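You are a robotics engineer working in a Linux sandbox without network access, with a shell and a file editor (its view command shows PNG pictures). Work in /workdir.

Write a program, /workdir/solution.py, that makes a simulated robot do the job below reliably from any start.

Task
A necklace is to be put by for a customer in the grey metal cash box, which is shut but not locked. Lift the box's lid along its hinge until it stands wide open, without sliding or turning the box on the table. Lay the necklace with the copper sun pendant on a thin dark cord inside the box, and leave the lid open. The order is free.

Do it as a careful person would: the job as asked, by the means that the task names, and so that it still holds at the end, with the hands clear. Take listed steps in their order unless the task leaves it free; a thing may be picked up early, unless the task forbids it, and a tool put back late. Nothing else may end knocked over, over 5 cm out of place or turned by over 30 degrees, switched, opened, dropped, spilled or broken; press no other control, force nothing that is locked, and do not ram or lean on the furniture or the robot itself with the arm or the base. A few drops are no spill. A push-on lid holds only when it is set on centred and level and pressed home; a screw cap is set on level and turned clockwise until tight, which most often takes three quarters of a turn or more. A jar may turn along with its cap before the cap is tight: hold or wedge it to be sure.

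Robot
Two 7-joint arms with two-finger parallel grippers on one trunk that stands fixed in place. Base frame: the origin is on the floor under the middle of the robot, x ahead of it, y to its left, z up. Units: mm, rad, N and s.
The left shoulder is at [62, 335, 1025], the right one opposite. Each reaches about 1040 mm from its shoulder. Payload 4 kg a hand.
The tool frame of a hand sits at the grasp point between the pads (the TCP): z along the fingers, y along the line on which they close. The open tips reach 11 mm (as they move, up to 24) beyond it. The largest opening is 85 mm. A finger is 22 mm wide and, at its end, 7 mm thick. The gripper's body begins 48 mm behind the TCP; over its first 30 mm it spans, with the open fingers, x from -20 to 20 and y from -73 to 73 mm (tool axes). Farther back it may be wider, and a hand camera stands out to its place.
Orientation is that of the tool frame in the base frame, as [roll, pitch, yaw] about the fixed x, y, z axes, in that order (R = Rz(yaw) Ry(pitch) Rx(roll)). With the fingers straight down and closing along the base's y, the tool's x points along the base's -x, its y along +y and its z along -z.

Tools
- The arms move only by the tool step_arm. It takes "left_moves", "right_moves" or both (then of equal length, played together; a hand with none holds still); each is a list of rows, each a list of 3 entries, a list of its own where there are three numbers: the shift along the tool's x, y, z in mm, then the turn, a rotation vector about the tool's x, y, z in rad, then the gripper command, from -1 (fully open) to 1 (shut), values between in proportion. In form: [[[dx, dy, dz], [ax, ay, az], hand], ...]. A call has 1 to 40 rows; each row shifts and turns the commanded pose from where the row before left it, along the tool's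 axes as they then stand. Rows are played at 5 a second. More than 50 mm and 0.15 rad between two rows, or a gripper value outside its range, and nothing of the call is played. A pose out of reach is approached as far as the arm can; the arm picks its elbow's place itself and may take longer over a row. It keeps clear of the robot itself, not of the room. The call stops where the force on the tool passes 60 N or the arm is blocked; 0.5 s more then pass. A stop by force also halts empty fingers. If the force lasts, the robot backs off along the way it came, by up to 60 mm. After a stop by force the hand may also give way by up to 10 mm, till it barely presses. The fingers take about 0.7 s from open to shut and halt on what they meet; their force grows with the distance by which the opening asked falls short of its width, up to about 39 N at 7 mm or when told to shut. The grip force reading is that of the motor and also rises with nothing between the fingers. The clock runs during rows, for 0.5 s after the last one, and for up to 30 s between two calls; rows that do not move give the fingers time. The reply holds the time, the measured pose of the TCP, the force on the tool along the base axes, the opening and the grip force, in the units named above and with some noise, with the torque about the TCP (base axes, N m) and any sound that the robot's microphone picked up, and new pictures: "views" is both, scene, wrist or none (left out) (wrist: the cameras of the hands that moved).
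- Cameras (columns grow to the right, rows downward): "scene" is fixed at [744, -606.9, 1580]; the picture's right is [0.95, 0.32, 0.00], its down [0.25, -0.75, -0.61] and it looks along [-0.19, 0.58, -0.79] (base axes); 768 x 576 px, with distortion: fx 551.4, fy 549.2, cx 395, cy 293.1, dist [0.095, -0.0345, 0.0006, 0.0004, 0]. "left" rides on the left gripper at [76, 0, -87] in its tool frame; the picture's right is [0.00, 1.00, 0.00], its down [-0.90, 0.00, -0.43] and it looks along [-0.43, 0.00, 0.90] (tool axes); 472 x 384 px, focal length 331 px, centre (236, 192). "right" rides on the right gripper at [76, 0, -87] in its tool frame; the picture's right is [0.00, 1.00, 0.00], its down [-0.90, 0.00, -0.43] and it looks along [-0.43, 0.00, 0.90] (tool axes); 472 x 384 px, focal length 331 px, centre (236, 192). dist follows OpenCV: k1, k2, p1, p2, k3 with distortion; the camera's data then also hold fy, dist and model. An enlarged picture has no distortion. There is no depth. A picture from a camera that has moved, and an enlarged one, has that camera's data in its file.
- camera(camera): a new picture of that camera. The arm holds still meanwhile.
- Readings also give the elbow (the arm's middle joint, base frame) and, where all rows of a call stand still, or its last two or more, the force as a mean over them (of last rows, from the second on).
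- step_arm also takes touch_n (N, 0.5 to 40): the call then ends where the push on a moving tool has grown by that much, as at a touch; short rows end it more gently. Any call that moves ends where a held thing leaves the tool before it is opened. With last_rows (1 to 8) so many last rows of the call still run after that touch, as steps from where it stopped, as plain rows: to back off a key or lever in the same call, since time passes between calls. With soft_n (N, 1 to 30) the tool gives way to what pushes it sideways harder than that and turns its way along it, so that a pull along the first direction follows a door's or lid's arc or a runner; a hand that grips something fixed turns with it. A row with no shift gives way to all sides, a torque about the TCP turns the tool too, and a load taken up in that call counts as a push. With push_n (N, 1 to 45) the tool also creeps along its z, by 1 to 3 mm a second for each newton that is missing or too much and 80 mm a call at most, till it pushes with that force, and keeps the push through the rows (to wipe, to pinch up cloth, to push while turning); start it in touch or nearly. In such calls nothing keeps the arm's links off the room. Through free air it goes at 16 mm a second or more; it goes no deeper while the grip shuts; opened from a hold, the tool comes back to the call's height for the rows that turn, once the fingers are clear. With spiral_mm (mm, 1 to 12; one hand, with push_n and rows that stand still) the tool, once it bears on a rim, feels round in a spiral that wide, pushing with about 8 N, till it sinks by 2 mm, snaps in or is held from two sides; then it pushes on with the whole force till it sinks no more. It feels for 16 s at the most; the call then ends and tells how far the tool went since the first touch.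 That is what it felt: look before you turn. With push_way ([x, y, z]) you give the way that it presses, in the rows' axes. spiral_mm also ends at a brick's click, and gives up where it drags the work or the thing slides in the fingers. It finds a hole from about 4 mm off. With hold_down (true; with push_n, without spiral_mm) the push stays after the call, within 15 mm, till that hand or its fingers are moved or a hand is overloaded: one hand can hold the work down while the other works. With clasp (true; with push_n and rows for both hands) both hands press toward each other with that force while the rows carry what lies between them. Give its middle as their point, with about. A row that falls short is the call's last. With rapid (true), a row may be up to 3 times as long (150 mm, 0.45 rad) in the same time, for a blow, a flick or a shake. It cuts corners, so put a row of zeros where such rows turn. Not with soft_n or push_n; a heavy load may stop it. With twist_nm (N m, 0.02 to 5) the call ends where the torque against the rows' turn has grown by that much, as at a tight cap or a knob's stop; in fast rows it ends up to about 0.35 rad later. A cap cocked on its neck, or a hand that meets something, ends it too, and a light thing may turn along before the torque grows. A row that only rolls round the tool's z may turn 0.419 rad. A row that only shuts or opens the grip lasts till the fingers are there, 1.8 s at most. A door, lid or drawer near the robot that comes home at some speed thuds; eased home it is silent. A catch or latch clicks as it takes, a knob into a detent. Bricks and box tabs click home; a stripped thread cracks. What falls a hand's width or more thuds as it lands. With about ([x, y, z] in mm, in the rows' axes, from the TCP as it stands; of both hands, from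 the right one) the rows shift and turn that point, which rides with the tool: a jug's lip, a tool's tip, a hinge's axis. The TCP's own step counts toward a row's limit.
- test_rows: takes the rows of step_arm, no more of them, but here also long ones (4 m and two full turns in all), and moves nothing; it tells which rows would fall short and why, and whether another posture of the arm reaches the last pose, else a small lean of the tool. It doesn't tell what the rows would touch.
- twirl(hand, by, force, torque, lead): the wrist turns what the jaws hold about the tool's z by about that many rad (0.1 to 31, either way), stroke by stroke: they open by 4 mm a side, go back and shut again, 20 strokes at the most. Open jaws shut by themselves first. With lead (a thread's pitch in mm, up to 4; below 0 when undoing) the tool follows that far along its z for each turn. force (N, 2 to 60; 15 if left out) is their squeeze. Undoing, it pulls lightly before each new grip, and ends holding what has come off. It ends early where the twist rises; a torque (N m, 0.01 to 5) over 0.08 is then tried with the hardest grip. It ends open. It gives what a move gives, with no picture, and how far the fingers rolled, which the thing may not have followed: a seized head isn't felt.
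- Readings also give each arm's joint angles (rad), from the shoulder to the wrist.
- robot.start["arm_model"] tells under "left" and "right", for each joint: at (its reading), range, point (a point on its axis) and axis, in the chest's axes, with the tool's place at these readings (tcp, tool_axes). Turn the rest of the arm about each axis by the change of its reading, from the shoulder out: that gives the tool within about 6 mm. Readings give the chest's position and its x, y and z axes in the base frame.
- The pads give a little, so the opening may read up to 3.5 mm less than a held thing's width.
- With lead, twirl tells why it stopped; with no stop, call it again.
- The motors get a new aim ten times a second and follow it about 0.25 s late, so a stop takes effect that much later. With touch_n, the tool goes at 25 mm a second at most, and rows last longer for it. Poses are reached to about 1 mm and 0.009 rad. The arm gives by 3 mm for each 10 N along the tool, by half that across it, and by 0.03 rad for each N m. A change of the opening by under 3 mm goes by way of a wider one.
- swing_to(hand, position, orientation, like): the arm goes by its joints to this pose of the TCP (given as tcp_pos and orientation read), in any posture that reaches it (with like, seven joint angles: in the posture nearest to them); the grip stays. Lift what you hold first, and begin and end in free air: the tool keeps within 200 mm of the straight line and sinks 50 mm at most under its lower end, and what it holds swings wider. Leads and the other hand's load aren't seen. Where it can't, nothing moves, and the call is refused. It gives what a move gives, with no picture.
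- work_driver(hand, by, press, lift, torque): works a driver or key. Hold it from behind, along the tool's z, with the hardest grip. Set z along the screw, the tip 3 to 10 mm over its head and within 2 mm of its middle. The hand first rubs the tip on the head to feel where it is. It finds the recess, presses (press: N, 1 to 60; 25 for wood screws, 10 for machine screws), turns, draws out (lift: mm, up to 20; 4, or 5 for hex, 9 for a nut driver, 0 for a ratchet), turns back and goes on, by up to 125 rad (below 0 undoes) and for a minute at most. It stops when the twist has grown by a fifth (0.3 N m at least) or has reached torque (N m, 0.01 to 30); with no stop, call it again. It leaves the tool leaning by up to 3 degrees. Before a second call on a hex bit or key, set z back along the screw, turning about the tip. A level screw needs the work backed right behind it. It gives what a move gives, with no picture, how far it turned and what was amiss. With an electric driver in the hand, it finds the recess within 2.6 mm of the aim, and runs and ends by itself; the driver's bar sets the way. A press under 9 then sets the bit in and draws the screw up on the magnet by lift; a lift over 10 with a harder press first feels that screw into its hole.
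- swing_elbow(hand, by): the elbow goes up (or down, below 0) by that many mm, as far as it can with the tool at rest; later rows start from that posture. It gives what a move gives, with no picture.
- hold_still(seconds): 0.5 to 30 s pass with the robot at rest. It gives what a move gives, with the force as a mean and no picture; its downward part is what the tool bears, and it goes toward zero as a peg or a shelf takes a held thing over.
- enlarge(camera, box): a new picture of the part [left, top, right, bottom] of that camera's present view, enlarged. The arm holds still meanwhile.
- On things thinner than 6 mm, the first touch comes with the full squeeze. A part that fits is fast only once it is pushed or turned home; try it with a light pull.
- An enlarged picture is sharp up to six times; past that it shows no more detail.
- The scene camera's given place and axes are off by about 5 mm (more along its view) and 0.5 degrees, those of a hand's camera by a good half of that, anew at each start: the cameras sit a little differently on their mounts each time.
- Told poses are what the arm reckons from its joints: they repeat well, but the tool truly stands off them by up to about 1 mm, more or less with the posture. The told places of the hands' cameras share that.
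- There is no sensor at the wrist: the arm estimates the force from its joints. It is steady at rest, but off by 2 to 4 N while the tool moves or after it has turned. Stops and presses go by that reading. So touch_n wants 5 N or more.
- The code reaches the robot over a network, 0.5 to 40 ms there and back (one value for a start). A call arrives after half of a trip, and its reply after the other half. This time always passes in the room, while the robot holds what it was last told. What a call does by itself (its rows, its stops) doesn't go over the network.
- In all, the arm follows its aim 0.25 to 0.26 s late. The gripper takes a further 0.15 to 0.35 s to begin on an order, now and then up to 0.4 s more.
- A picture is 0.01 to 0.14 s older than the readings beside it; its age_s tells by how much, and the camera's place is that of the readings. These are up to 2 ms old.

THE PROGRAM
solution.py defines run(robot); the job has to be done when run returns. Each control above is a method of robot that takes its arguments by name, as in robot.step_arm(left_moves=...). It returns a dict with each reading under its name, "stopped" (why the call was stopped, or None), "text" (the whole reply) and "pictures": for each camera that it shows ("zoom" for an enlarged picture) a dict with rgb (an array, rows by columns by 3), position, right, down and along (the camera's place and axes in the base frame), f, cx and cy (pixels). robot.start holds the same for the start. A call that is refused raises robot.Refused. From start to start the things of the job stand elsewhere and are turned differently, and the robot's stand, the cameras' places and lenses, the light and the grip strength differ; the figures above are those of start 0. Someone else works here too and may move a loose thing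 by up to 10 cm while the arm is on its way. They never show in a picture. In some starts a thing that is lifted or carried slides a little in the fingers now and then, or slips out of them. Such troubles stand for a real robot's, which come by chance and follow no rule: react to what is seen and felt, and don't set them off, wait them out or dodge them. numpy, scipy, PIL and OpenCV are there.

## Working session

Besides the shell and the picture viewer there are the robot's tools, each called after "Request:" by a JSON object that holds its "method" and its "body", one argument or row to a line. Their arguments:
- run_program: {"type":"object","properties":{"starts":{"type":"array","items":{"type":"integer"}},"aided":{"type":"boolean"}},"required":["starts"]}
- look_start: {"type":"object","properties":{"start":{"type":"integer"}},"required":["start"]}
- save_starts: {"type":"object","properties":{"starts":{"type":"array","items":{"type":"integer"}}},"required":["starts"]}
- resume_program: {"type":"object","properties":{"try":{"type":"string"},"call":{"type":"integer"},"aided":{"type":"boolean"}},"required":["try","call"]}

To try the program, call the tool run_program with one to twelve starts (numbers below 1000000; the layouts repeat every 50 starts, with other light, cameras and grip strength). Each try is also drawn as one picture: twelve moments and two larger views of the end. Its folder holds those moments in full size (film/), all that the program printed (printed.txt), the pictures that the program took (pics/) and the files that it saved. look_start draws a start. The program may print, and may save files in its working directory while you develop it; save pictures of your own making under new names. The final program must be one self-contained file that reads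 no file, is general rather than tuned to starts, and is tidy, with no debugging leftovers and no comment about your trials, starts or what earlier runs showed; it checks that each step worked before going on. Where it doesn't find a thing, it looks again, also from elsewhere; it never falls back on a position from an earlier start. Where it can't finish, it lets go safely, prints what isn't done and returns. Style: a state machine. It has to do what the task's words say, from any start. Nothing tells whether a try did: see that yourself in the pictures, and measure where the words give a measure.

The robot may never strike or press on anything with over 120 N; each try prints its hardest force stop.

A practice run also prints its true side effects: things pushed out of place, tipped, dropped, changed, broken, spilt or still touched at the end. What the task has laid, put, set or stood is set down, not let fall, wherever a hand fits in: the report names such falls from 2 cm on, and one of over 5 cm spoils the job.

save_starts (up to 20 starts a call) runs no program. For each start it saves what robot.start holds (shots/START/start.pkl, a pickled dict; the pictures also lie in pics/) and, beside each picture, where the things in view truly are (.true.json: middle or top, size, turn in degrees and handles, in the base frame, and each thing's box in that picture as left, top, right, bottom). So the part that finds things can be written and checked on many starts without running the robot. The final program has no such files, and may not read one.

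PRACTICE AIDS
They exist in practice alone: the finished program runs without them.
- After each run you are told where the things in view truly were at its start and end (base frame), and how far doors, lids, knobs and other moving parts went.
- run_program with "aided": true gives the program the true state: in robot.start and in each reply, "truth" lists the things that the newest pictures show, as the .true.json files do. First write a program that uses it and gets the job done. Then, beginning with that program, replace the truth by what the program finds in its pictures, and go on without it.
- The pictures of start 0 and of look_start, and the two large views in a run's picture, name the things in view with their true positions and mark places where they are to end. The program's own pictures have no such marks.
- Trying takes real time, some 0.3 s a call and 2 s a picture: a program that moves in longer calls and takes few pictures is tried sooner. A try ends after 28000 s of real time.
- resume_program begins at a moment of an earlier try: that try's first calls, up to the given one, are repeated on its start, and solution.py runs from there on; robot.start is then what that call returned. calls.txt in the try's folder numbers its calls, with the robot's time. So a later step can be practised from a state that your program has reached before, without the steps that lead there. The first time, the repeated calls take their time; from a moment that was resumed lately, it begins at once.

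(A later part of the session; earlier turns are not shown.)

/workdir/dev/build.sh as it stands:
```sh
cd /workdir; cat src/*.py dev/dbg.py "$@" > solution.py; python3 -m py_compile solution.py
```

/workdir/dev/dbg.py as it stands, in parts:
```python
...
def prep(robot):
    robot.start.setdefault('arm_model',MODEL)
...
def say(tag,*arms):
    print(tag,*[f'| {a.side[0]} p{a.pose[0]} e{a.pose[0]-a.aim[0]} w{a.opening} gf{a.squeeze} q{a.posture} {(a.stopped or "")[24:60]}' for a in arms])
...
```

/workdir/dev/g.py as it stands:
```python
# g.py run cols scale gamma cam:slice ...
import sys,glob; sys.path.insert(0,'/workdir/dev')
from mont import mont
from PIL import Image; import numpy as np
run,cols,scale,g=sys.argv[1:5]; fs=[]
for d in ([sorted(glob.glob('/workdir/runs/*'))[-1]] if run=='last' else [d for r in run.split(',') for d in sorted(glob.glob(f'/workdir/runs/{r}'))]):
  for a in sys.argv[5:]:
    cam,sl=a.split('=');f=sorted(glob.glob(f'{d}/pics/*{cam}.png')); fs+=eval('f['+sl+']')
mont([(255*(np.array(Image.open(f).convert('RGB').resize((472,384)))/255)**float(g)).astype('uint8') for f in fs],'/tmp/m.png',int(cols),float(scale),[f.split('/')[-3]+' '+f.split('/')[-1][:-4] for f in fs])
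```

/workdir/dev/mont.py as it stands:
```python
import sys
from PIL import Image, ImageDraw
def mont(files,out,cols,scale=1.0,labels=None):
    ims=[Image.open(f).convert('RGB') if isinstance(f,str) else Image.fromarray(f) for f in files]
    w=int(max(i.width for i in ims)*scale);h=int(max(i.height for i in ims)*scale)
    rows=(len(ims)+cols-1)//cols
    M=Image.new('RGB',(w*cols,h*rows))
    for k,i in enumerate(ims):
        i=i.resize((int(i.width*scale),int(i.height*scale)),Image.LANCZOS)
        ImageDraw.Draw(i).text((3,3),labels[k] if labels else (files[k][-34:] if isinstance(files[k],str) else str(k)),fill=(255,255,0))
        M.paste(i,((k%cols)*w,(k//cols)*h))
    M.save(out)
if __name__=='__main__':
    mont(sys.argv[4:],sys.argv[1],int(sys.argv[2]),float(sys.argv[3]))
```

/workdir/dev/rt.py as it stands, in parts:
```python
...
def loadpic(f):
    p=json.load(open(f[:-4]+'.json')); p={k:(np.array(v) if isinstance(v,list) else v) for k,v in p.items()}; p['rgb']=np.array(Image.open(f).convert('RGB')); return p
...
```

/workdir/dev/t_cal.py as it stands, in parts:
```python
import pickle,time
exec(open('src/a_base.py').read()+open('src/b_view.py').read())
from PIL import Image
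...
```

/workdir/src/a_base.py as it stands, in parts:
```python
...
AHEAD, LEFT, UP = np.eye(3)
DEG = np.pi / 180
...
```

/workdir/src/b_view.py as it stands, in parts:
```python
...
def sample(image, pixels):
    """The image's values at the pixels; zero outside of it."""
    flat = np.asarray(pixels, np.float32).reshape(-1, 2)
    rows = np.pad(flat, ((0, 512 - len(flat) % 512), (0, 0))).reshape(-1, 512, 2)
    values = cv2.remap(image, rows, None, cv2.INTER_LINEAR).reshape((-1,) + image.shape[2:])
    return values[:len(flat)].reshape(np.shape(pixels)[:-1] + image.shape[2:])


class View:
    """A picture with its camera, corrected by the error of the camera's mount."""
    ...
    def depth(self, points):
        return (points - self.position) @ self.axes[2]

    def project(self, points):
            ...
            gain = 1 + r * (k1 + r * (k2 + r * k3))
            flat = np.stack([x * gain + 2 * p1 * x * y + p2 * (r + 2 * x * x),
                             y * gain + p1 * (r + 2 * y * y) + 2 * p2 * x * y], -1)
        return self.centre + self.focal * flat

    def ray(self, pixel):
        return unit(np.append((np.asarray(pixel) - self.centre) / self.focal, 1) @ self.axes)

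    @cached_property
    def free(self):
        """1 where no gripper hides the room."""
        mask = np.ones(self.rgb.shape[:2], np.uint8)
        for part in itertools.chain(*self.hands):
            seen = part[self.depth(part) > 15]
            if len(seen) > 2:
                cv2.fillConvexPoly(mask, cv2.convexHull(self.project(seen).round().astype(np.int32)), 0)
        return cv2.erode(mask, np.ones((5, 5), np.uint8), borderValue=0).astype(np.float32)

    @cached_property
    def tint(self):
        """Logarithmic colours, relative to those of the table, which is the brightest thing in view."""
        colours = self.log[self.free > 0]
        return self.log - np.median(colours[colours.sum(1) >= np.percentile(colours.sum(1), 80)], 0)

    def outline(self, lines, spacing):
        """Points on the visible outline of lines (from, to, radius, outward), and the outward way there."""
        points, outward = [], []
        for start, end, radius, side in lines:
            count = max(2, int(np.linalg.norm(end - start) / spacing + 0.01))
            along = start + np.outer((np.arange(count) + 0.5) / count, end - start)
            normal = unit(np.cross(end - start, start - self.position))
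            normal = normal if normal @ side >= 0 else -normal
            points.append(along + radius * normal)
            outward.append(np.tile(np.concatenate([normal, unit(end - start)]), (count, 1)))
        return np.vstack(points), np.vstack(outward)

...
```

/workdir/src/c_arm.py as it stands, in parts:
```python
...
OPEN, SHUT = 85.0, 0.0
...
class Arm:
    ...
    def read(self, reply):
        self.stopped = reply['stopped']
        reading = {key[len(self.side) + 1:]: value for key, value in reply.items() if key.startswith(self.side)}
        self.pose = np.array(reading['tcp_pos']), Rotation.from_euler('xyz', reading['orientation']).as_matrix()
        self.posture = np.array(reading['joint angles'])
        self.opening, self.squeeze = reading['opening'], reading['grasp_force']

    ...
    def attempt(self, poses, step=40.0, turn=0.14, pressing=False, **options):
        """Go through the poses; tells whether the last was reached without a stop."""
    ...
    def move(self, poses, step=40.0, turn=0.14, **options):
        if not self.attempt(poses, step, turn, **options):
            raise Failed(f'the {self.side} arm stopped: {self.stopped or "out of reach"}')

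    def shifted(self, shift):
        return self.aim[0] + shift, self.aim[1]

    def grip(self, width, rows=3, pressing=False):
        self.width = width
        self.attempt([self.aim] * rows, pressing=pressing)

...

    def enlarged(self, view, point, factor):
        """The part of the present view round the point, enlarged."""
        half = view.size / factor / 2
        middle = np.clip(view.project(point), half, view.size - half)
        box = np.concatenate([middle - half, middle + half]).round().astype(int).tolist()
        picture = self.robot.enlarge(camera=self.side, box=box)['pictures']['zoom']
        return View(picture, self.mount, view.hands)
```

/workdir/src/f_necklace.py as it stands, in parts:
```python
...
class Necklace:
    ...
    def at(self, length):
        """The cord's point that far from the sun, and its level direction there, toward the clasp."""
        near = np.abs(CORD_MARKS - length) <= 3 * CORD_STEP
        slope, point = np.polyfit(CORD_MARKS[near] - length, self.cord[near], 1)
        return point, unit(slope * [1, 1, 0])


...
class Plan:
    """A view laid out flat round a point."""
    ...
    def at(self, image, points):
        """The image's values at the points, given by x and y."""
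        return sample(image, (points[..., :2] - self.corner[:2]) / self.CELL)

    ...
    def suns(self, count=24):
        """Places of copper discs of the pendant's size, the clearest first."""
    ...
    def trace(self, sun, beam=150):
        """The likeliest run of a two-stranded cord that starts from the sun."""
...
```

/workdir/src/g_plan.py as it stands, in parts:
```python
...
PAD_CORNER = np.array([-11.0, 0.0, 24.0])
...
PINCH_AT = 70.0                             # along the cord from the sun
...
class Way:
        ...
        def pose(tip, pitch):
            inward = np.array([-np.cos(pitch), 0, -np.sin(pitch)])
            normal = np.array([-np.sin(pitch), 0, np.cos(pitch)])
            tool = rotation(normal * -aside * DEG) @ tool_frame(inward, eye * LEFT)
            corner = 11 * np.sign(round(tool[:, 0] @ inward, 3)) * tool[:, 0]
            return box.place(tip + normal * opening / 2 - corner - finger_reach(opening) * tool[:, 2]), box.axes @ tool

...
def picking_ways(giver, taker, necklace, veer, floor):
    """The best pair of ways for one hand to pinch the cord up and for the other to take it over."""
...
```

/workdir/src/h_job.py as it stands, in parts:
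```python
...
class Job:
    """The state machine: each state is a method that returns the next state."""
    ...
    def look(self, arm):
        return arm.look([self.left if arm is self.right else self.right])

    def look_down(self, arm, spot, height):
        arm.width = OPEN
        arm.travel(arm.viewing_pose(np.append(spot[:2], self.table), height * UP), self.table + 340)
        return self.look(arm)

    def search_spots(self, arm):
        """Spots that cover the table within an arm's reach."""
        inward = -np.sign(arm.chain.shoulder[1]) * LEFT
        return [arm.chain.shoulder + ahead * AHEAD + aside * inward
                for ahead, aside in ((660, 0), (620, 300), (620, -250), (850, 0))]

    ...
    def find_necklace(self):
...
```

View /tmp/m.png

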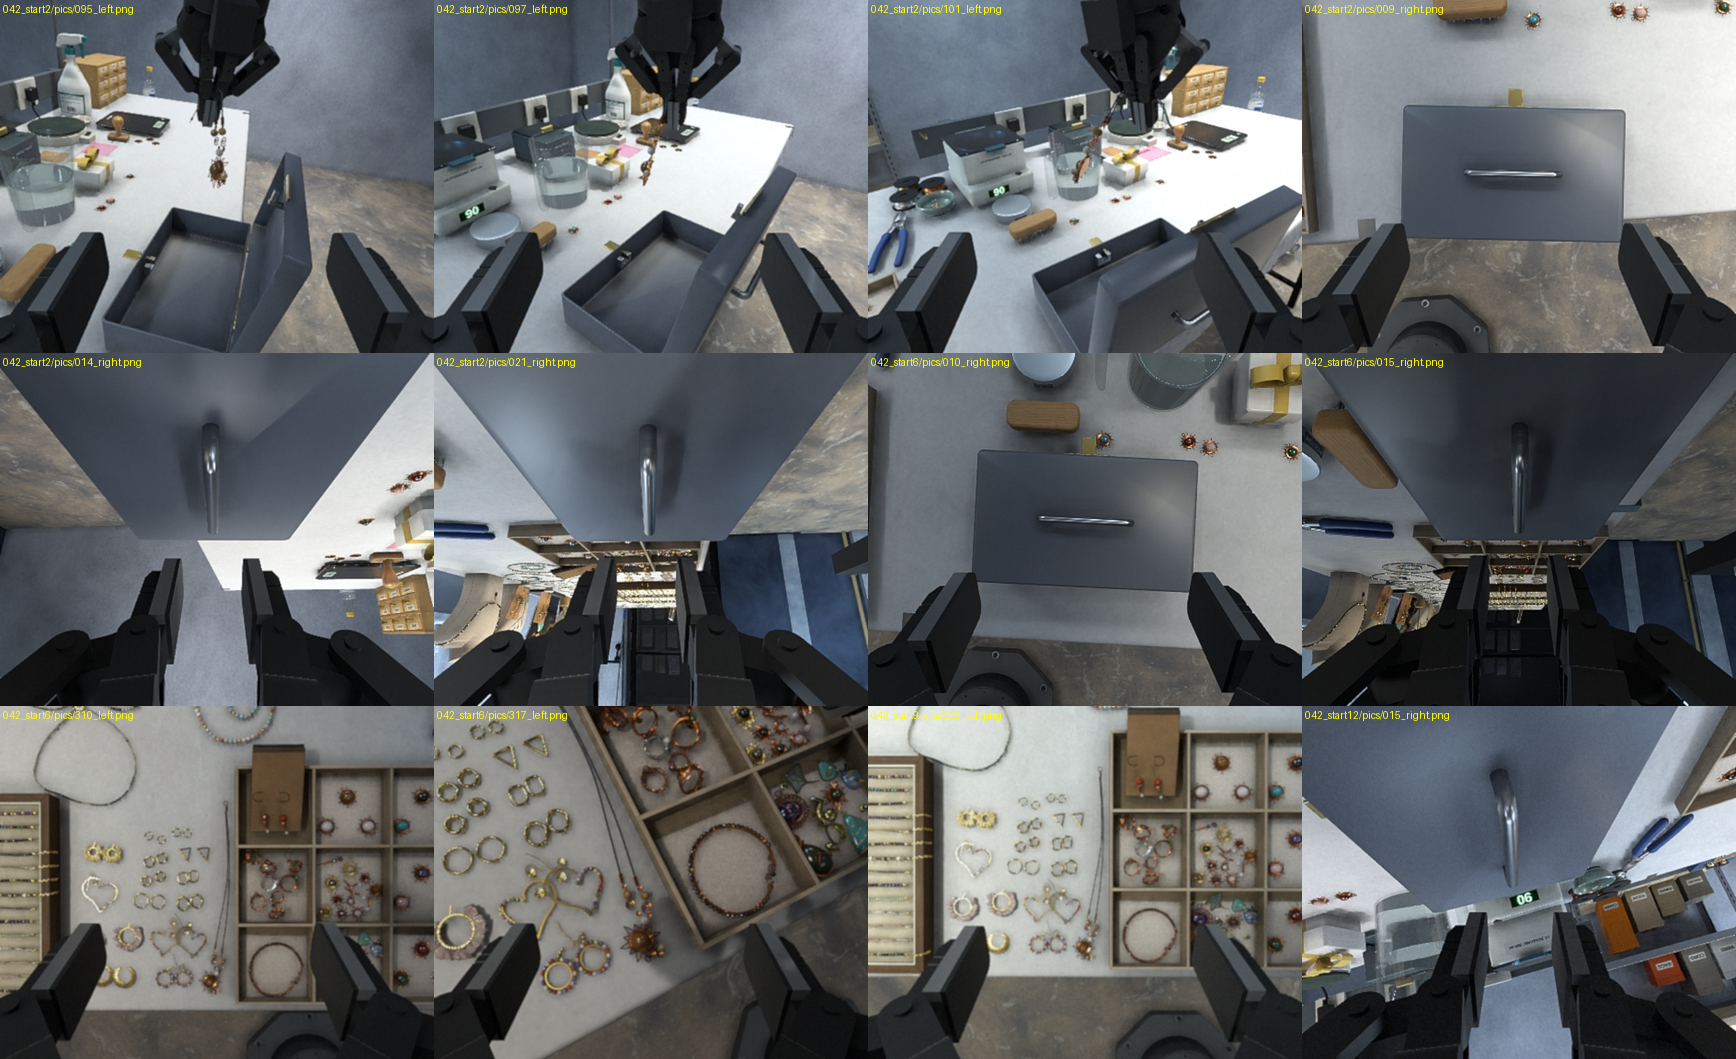

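View /workdir/runs/042_start12/film.png

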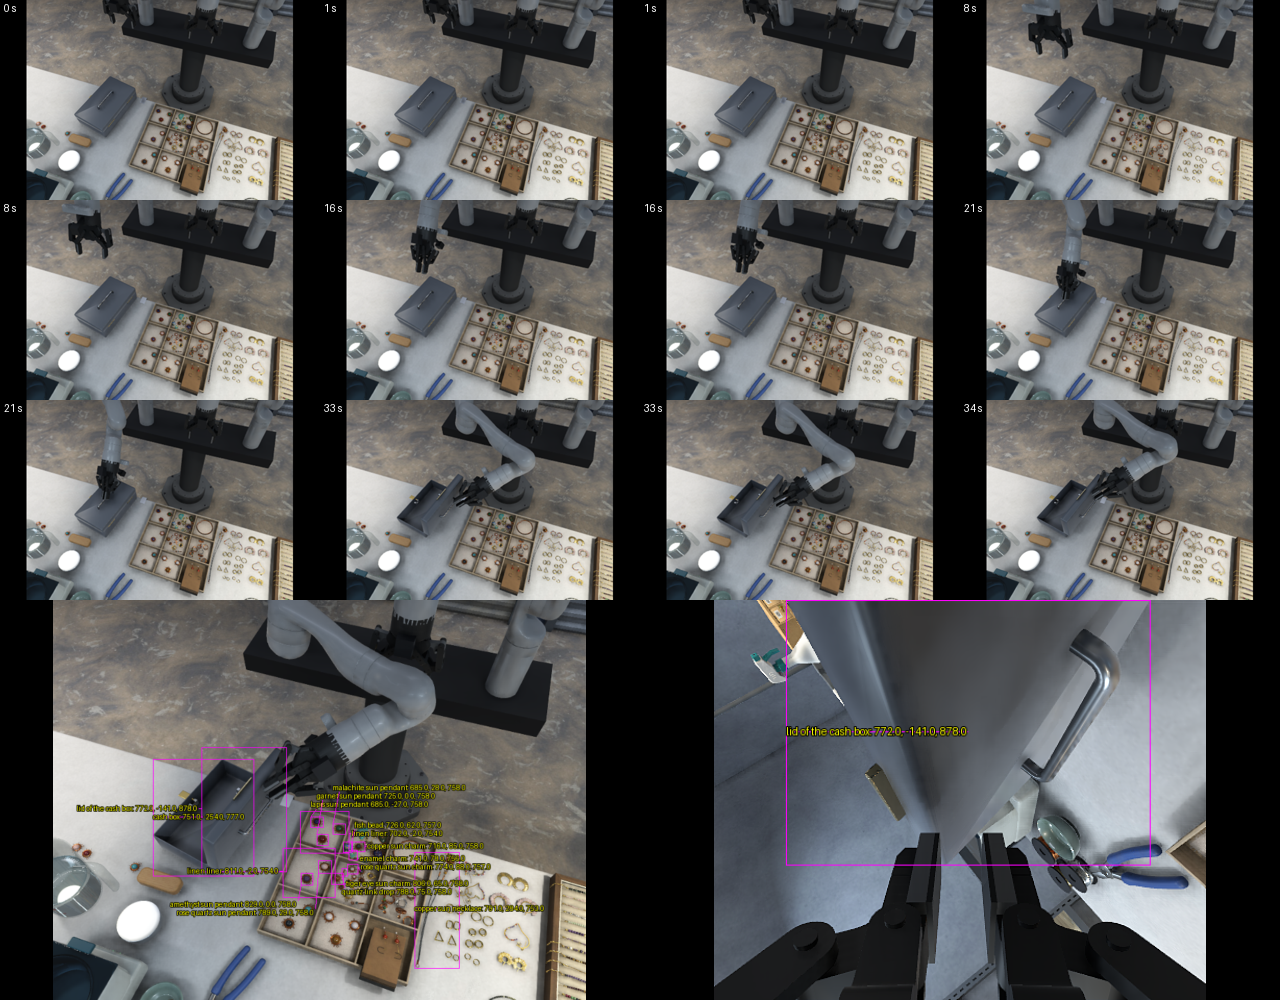

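```bash
cd /workdir; tail -9 runs/042_start6/calls.txt; cat > dev/x5.py <<'E'
def run(robot):
    prep(robot)
    job=Job(robot); arm=job.left
    job.veer=-12*DEG
    sun=np.array([580,342,751.5])
    job.necklace=find_necklace(job.look(arm),np.array([647.3,324.8,751.5]),200)
    print(job.necklace.at(PINCH_AT), np.arctan2(*job.necklace.at(PINCH_AT)[1][1::-1])/DEG)
    pinch,take=picking_ways(job.left,job.right,job.necklace,job.veer,job.table); poses=pinch.poses
    arm.width=pinch.opening
    def st(t):
        say(t,arm); print('   corner',arm.pose[0]+arm.pose[1]@PAD_CORNER); job.look(arm)
    arm.move(poses[1:2], step=25)
    arm.move(poses[2:3], step=10); st('above')
    arm.attempt(poses[3:4], step=3, touch_n=5); st('touch')
    arm.attempt([arm.shifted(-2.5 * UP)], pressing=True); st('press')
    arm.grip(SHUT, pressing=True); st('shut')
    for p in poses[4:]:
        arm.attempt([p], step=8, turn=0.1); st('up')
E
sh dev/build.sh dev/x5.py
```

```text
285 347.5 s step_arm
286 349.6 s step_arm
287 349.6 s camera
288 353.7 s step_arm
289 354.8 s step_arm
290 356.0 s step_arm
291 356.7 s step_arm
292 358.2 s step_arm
293 361.4 s step_arm
```

Request:
{"method": "resume_program", "body": {
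  "try": "042_start6",
  "call": 287
}}

```text
start 6: the program ran to its end; ended at 362 s after 18 calls; force stops 0; side effects: sun cord is still touched; picture: runs/043_start6/film.png
truly, at the start (base frame, mm): lid of the cash box middle [706.0, -302.0, 828.0], turned to -0.0 degrees (shut 0.0, open 100.0); copper sun necklace middle [691.0, 334.0, 753.0], turned -90.0 degrees; cash box middle [710.0, -302.0, 777.0], turned 90.0 degrees; cash box key middle [777.0, -294.0, 785.0], turned to 90.0 degrees (shut 0.0, open 90.0); malachite sun pendant middle [585.0, 78.0, 758.0], turned -90.0 degrees; lapis sun pendant middle [585.0, 23.0, 758.0], turned -90.0 degrees; turquoise shell pendant middle [580.0, 132.0, 757.0], turned -90.0 degrees; drop charm middle [577.0, 163.0, 756.0], turned -90.0 degrees; linen liner middle [602.0, 48.0, 754.0], turned -90.0 degrees; dolphin charm middle [586.0, 153.0, 756.0], turned -90.0 degrees; green stone pendant middle [581.0, 185.0, 759.0], turned -90.0 degrees
truly, at the end (base frame, mm): lid of the cash box middle [591.0, -304.0, 878.0], turned to 100.0 degrees (shut 0.0, open 100.0); copper sun necklace middle [664.0, 331.0, 798.0], turned -87.0 degrees; open cash box top [703.0, -303.0, 753.0], turned 91.0 degrees; cash box middle [707.0, -303.0, 777.0], turned 91.0 degrees; wire heart earring middle [634.0, 368.0, 753.0], turned -90.0 degrees; beaded ring earring middle [584.0, 378.0, 752.0], turned -90.0 degrees; copper bangle middle [597.0, 250.0, 756.0], turned -90.0 degrees; linen liner middle [602.0, 253.0, 754.0], turned -90.0 degrees; wire heart earring middle [633.0, 403.0, 752.0], turned -90.0 degrees; oval hoop earring middle [691.0, 359.0, 752.0], turned -90.0 degrees; wide plain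 copper ring middle [677.0, 251.0, 765.0], turned -90.0 degrees; jasper copper ring middle [690.0, 275.0, 757.0], turned -90.0 degrees; beaded ring earring middle [583.0, 405.0, 752.0], turned -90.0 degrees; oval hoop earring middle [688.0, 378.0, 752.0], turned -90.0 degrees; garnet stone charm middle [642.0, 193.0, 757.0], turned -90.0 degrees; amethyst copper ring middle [697.0, 248.0, 757.0], turned -90.0 degrees
truly, parts that move: lid of the cash box turns from 0 (shut) to 100 (open) degrees: -0 at the start, -0 to 100 on the way, 100 at the end; cash box key turns from 0 (shut) to 90 (open) degrees: 90 at the start, 90 to 90 on the way, 90 at the end
  scores [1.88, 1.47, 1.14]
(array([647.7, 325.5, 751.5]), array([ 1. , -0.2,  0. ])) -9.446490374832479
above | l p[632.9 330.7 778. ] e[-0.6 -0.4 -0.5] w13.9 gf0.0 q[-0.9  1.4 -0.9  2.2  0.1 -0.7  1.1] 
   corner [647.2 325.1 756.5]
touch | l p[632.5 331.9 771.4] e[0. 0. 0.] w13.9 gf0.0 q[-0.9  1.4 -0.9  2.2  0.2 -0.7  1.1] and): the force on the tool changed 
   corner [646.8 326.4 749.9]
press | l p[633.2 331.9 771.4] e[0.7 0.  2.5] w14.5 gf0.0 q[-0.9  1.4 -0.9  2.2  0.2 -0.7  1.1] 
   corner [647.6 326.3 750. ]
shut | l p[633.  330.2 771.2] e[ 0.5 -1.7  2.3] w2.9 gf25.1 q[-0.9  1.4 -0.9  2.2  0.2 -0.7  1.1] 
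   corner [647.4 324.5 749.8]
up | l p[633.  327.4 786.1] e[ 0.3 -0.7 -0.4] w2.3 gf25.5 q[-0.8  1.3 -0.9  2.3 -0.1 -1.1  1.1] 
   corner [648.  324.9 764.5]
up | l p[630.5 327.5 821.7] e[ 0.8 -1.   0.2] w2.3 gf25.6 q[-0.8  1.2 -1.   2.3 -0.1 -1.   1.1] 
   corner [645.5 324.9 800.1]
up | l p[619.2 329.5 860.2] e[0. 0. 0.] w2.3 gf25.2 q[-0.8  1.1 -1.   2.3 -0.2 -1.   1. ] 
   corner [634.2 327.  838.6]
```

```bash
cd /workdir; python3 dev/g.py last 3 1.25 .55 left=-8:-2
```

```text
(no output)
```

View /tmp/m.png

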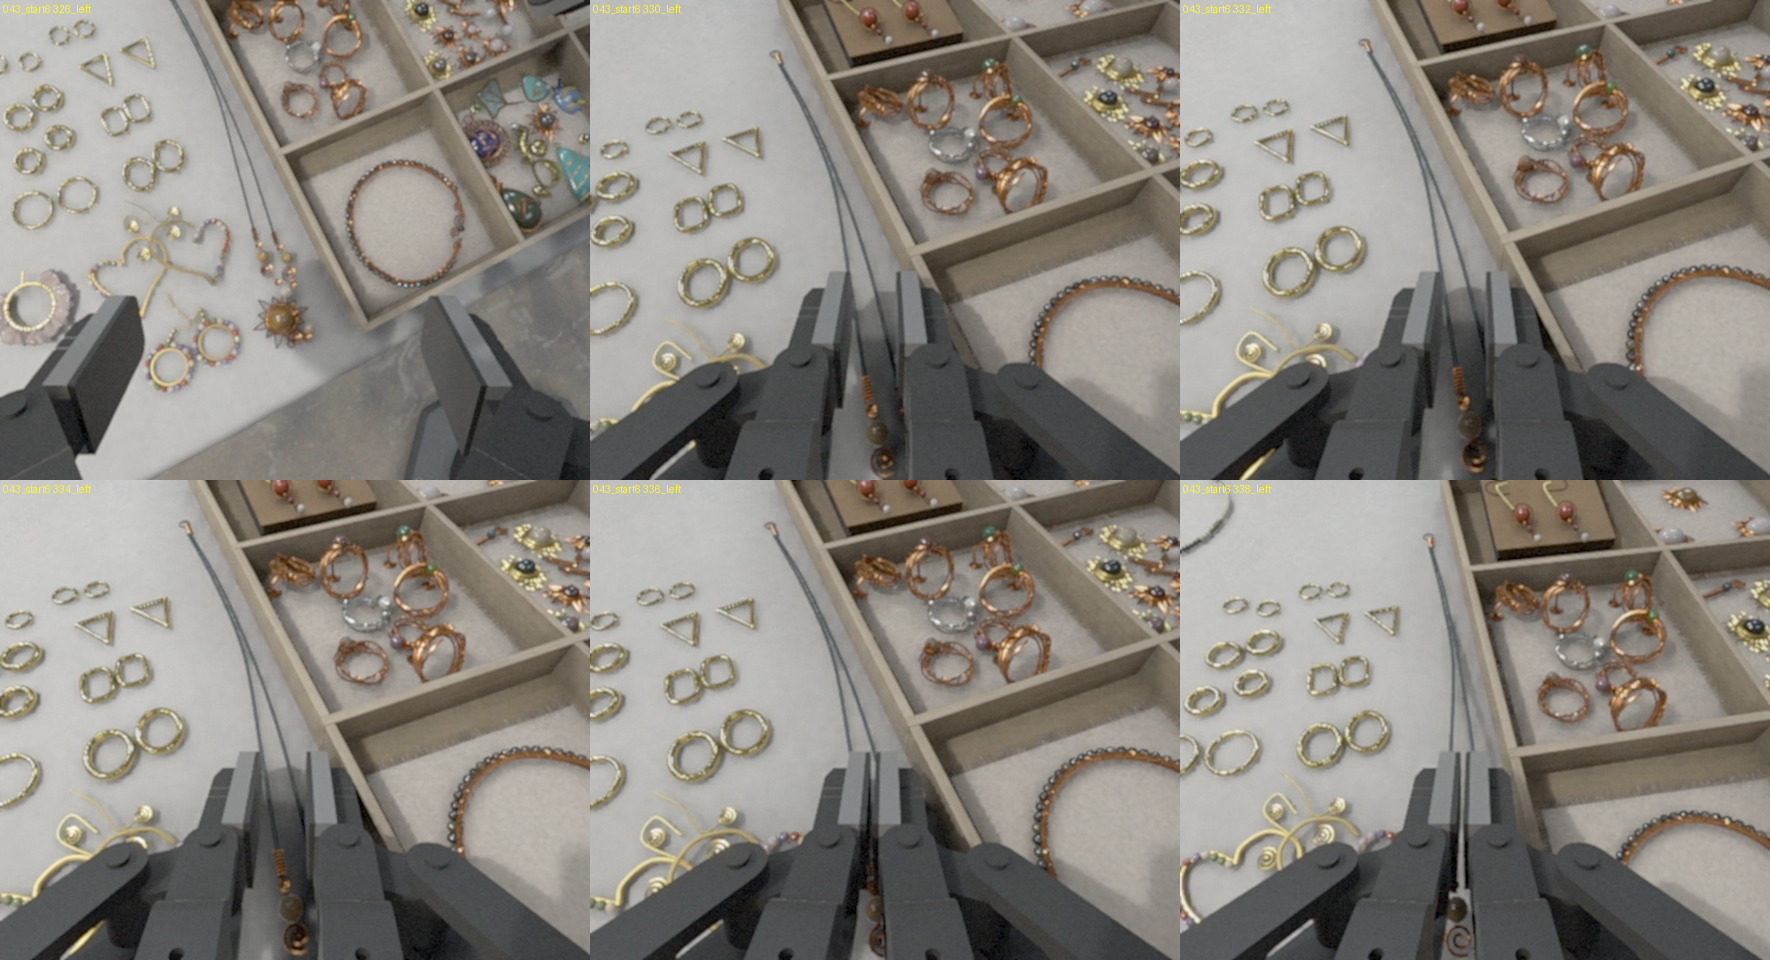

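```bash
cd /workdir; python3 dev/g.py '042_start1,042_start4,042_start7,042_start8,042_start10,042_start13' 4 .9 .7 right=-3:-1
```

```text
(no output)
```

View /tmp/m.png

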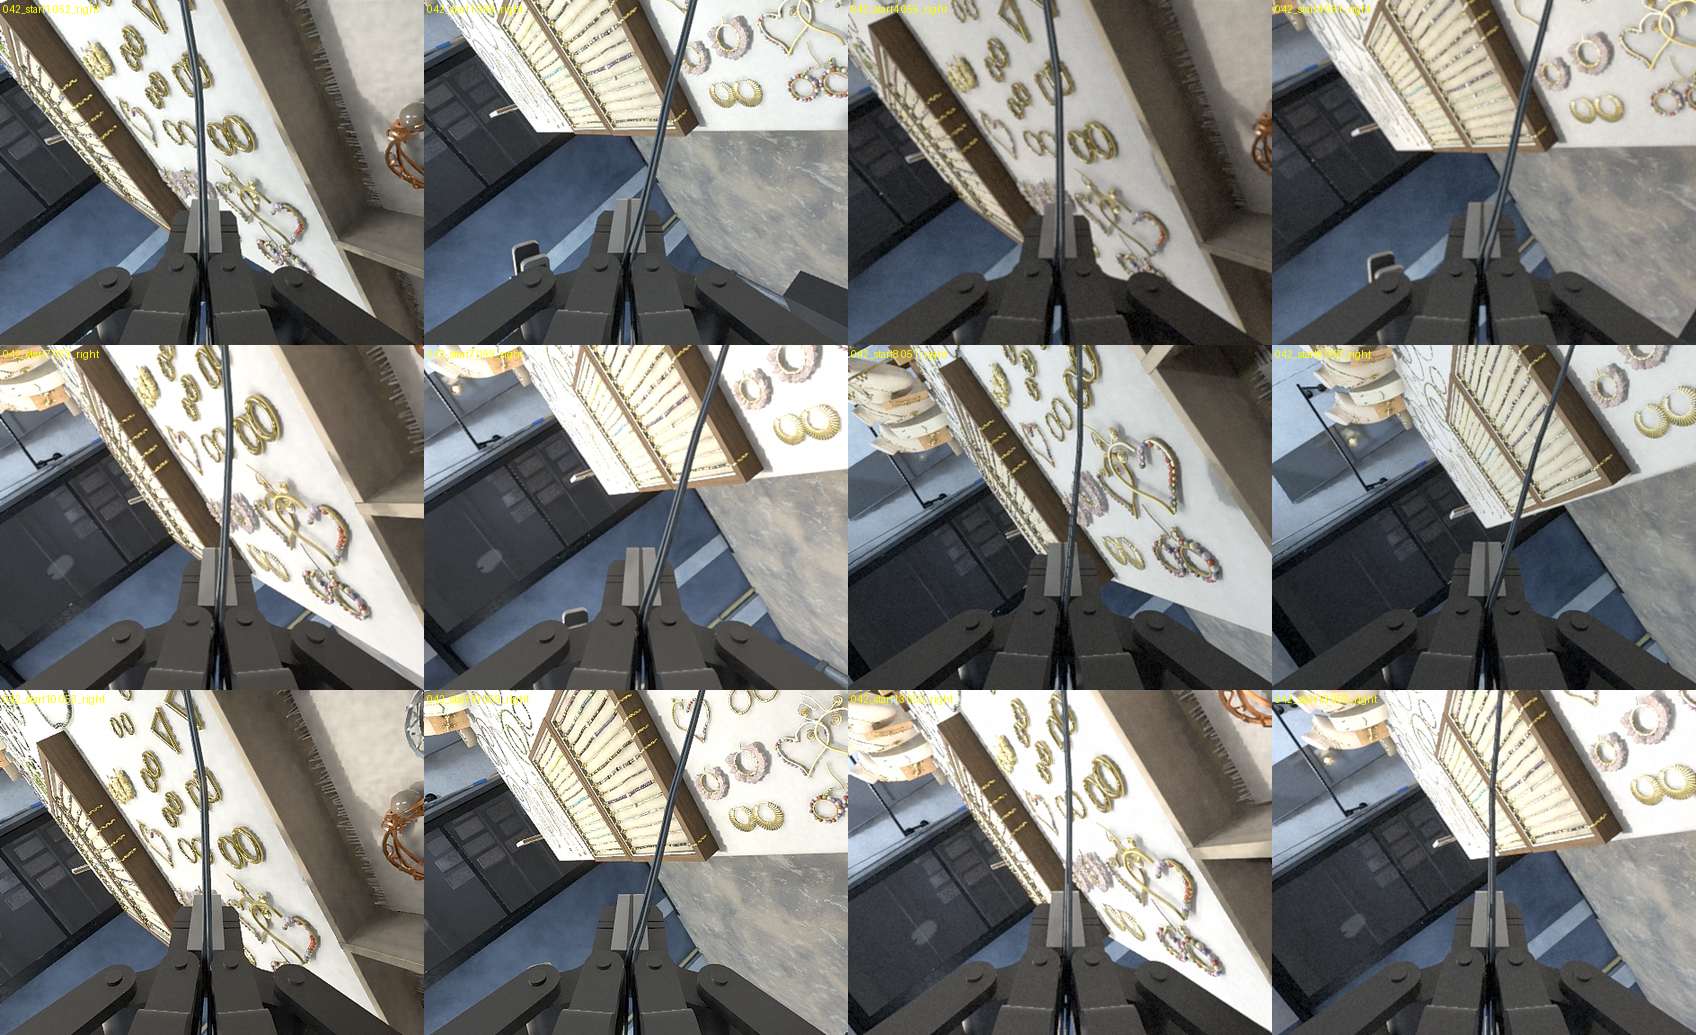

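```bash
cd /workdir; cat > /tmp/t.py <<'E'
exec(open('/workdir/dev/rt.py').read())
for s in (1,4,5,7,8,10,13,15):
    z=loadpic(sorted(glob.glob(f'runs/042_start{s}/pics/*zoom.png'))[-1]); r=loadpic(sorted(glob.glob(f'runs/042_start{s}/pics/*right.png'))[-1])
    Z,R=View(z),View(r); u,v=np.meshgrid(np.arange(10,Z.size[0]-10,3),np.arange(10,Z.size[1]-10,3))
    P=Z.position+np.dstack([(u-Z.centre[0])/Z.focal[0],(v-Z.centre[1])/Z.focal[1],u*0+1])@Z.axes*300
    a=Z.rgb[v,u]; px=R.project(P); b=sample(R.rgb,px)
    best=min((np.abs(sample(R.rgb,px+[dx,dy])*a.mean()/b.mean()-a).mean(),dx,dy) for dx in np.arange(-1,1.01,.125) for dy in np.arange(-1,1.01,.125))
    print(s,Z.size,z['f'],z['cx'],z['cy'],np.abs(Z.axes-R.axes).max(),a.mean((0,1))/b.mean((0,1)),best)
E
python3 /tmp/t.py
```

```text
1 [472 384] 825.8 52.4 335.6 0.00010000000000000026 [0.98 0.98 0.98] (np.float32(2.8686895), np.float64(-0.125), np.float64(-0.125))
4 [472 384] 824.5 394.3 364.1 0.0002999999999999999 [1.4 1.4 1.4] (np.float32(4.037423), np.float64(0.125), np.float64(0.25))
5 [472 384] 824.5 369.4 396.5 0.0 [0.99 1.   1.  ] (np.float32(2.418149), np.float64(0.0), np.float64(0.125))
7 [472 384] 824.5 42.8 326.6 9.999999999999983e-05 [0.98 0.98 0.98] (np.float32(2.7530947), np.float64(0.125), np.float64(0.0))
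8 [472 384] 825.8 7.5 235.7 0.00010000000000001674 [0.86 0.86 0.86] (np.float32(3.3174295), np.float64(0.0), np.float64(0.0))
10 [472 384] 824.5 72.7 351.6 0.0002999999999999999 [0.97 0.97 0.97] (np.float32(2.97181), np.float64(-0.125), np.float64(-0.25))
13 [472 384] 824.5 102.6 399.0 9.999999999999994e-05 [0.77 0.77 0.78] (np.float32(8.216137), np.float64(-0.125), np.float64(0.375))
15 [472 384] 825.8 25.0 300.6 0.0002000000000000001 [0.95 0.95 0.95] (np.float32(3.0250332), np.float64(0.0), np.float64(-0.125))
```

```bash
cd /workdir; python3 - <<'E'
s=open('src/b_view.py').read()
i=s.index("    @cached_property\n    def tint"); j=s.index("    def outline")
s=s[:i]+'''    @cached_property
    def white(self):
        """The logarithmic colour of the table, which is the brightest thing in view."""
        colours = self.log[self.free > 0]
        return np.median(colours[colours.sum(1) >= np.percentile(colours.sum(1), 80)], 0)

    @cached_property
    def tint(self):
        return self.log - self.white

'''+s[j:]
open('src/b_view.py','w').write(s)
s=open('src/c_arm.py').read()
i=s.index("    def enlarged")
s=s[:i]+'''    def enlarged(self, view, point, reach):
        """The part of the present view within reach of the point, enlarged."""
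        half = view.size * np.clip(reach * view.focal[1] / max(view.depth(point), 1) / view.size[1], 0.09, 0.45)
        middle = np.clip(view.project(point), half, view.size - half)
        box = np.concatenate([middle - half, middle + half]).round().astype(int).tolist()
        close = View(self.robot.enlarge(camera=self.side, box=box)['pictures']['zoom'], self.mount, view.hands)
        close.white = view.white
        return close
'''
open('src/c_arm.py','w').write(s)
E
cat > dev/x5.py <<'E'
def run(robot):
    job=Job(robot); arm=job.left
    for k,spot in enumerate(job.search_spots(arm)[:2]+job.search_spots(arm)[3:]):
        view=job.look_down(arm,spot,420)
        plan=Plan(view,np.append(spot[:2],751.5),330)
        found=[(plan.trace(sun),score) for sun,score in plan.suns()]
        found.sort(key=lambda f:-(f[0].clarity.mean()+f[0].clarity[:12].mean()+f[1]))
        for n,sc in found[:(4,3,2)[k]]:
            arm.enlarged(view,n.at(65)[0],95)
E
sh dev/build.sh dev/x5.py
```

```text
(no output)
```

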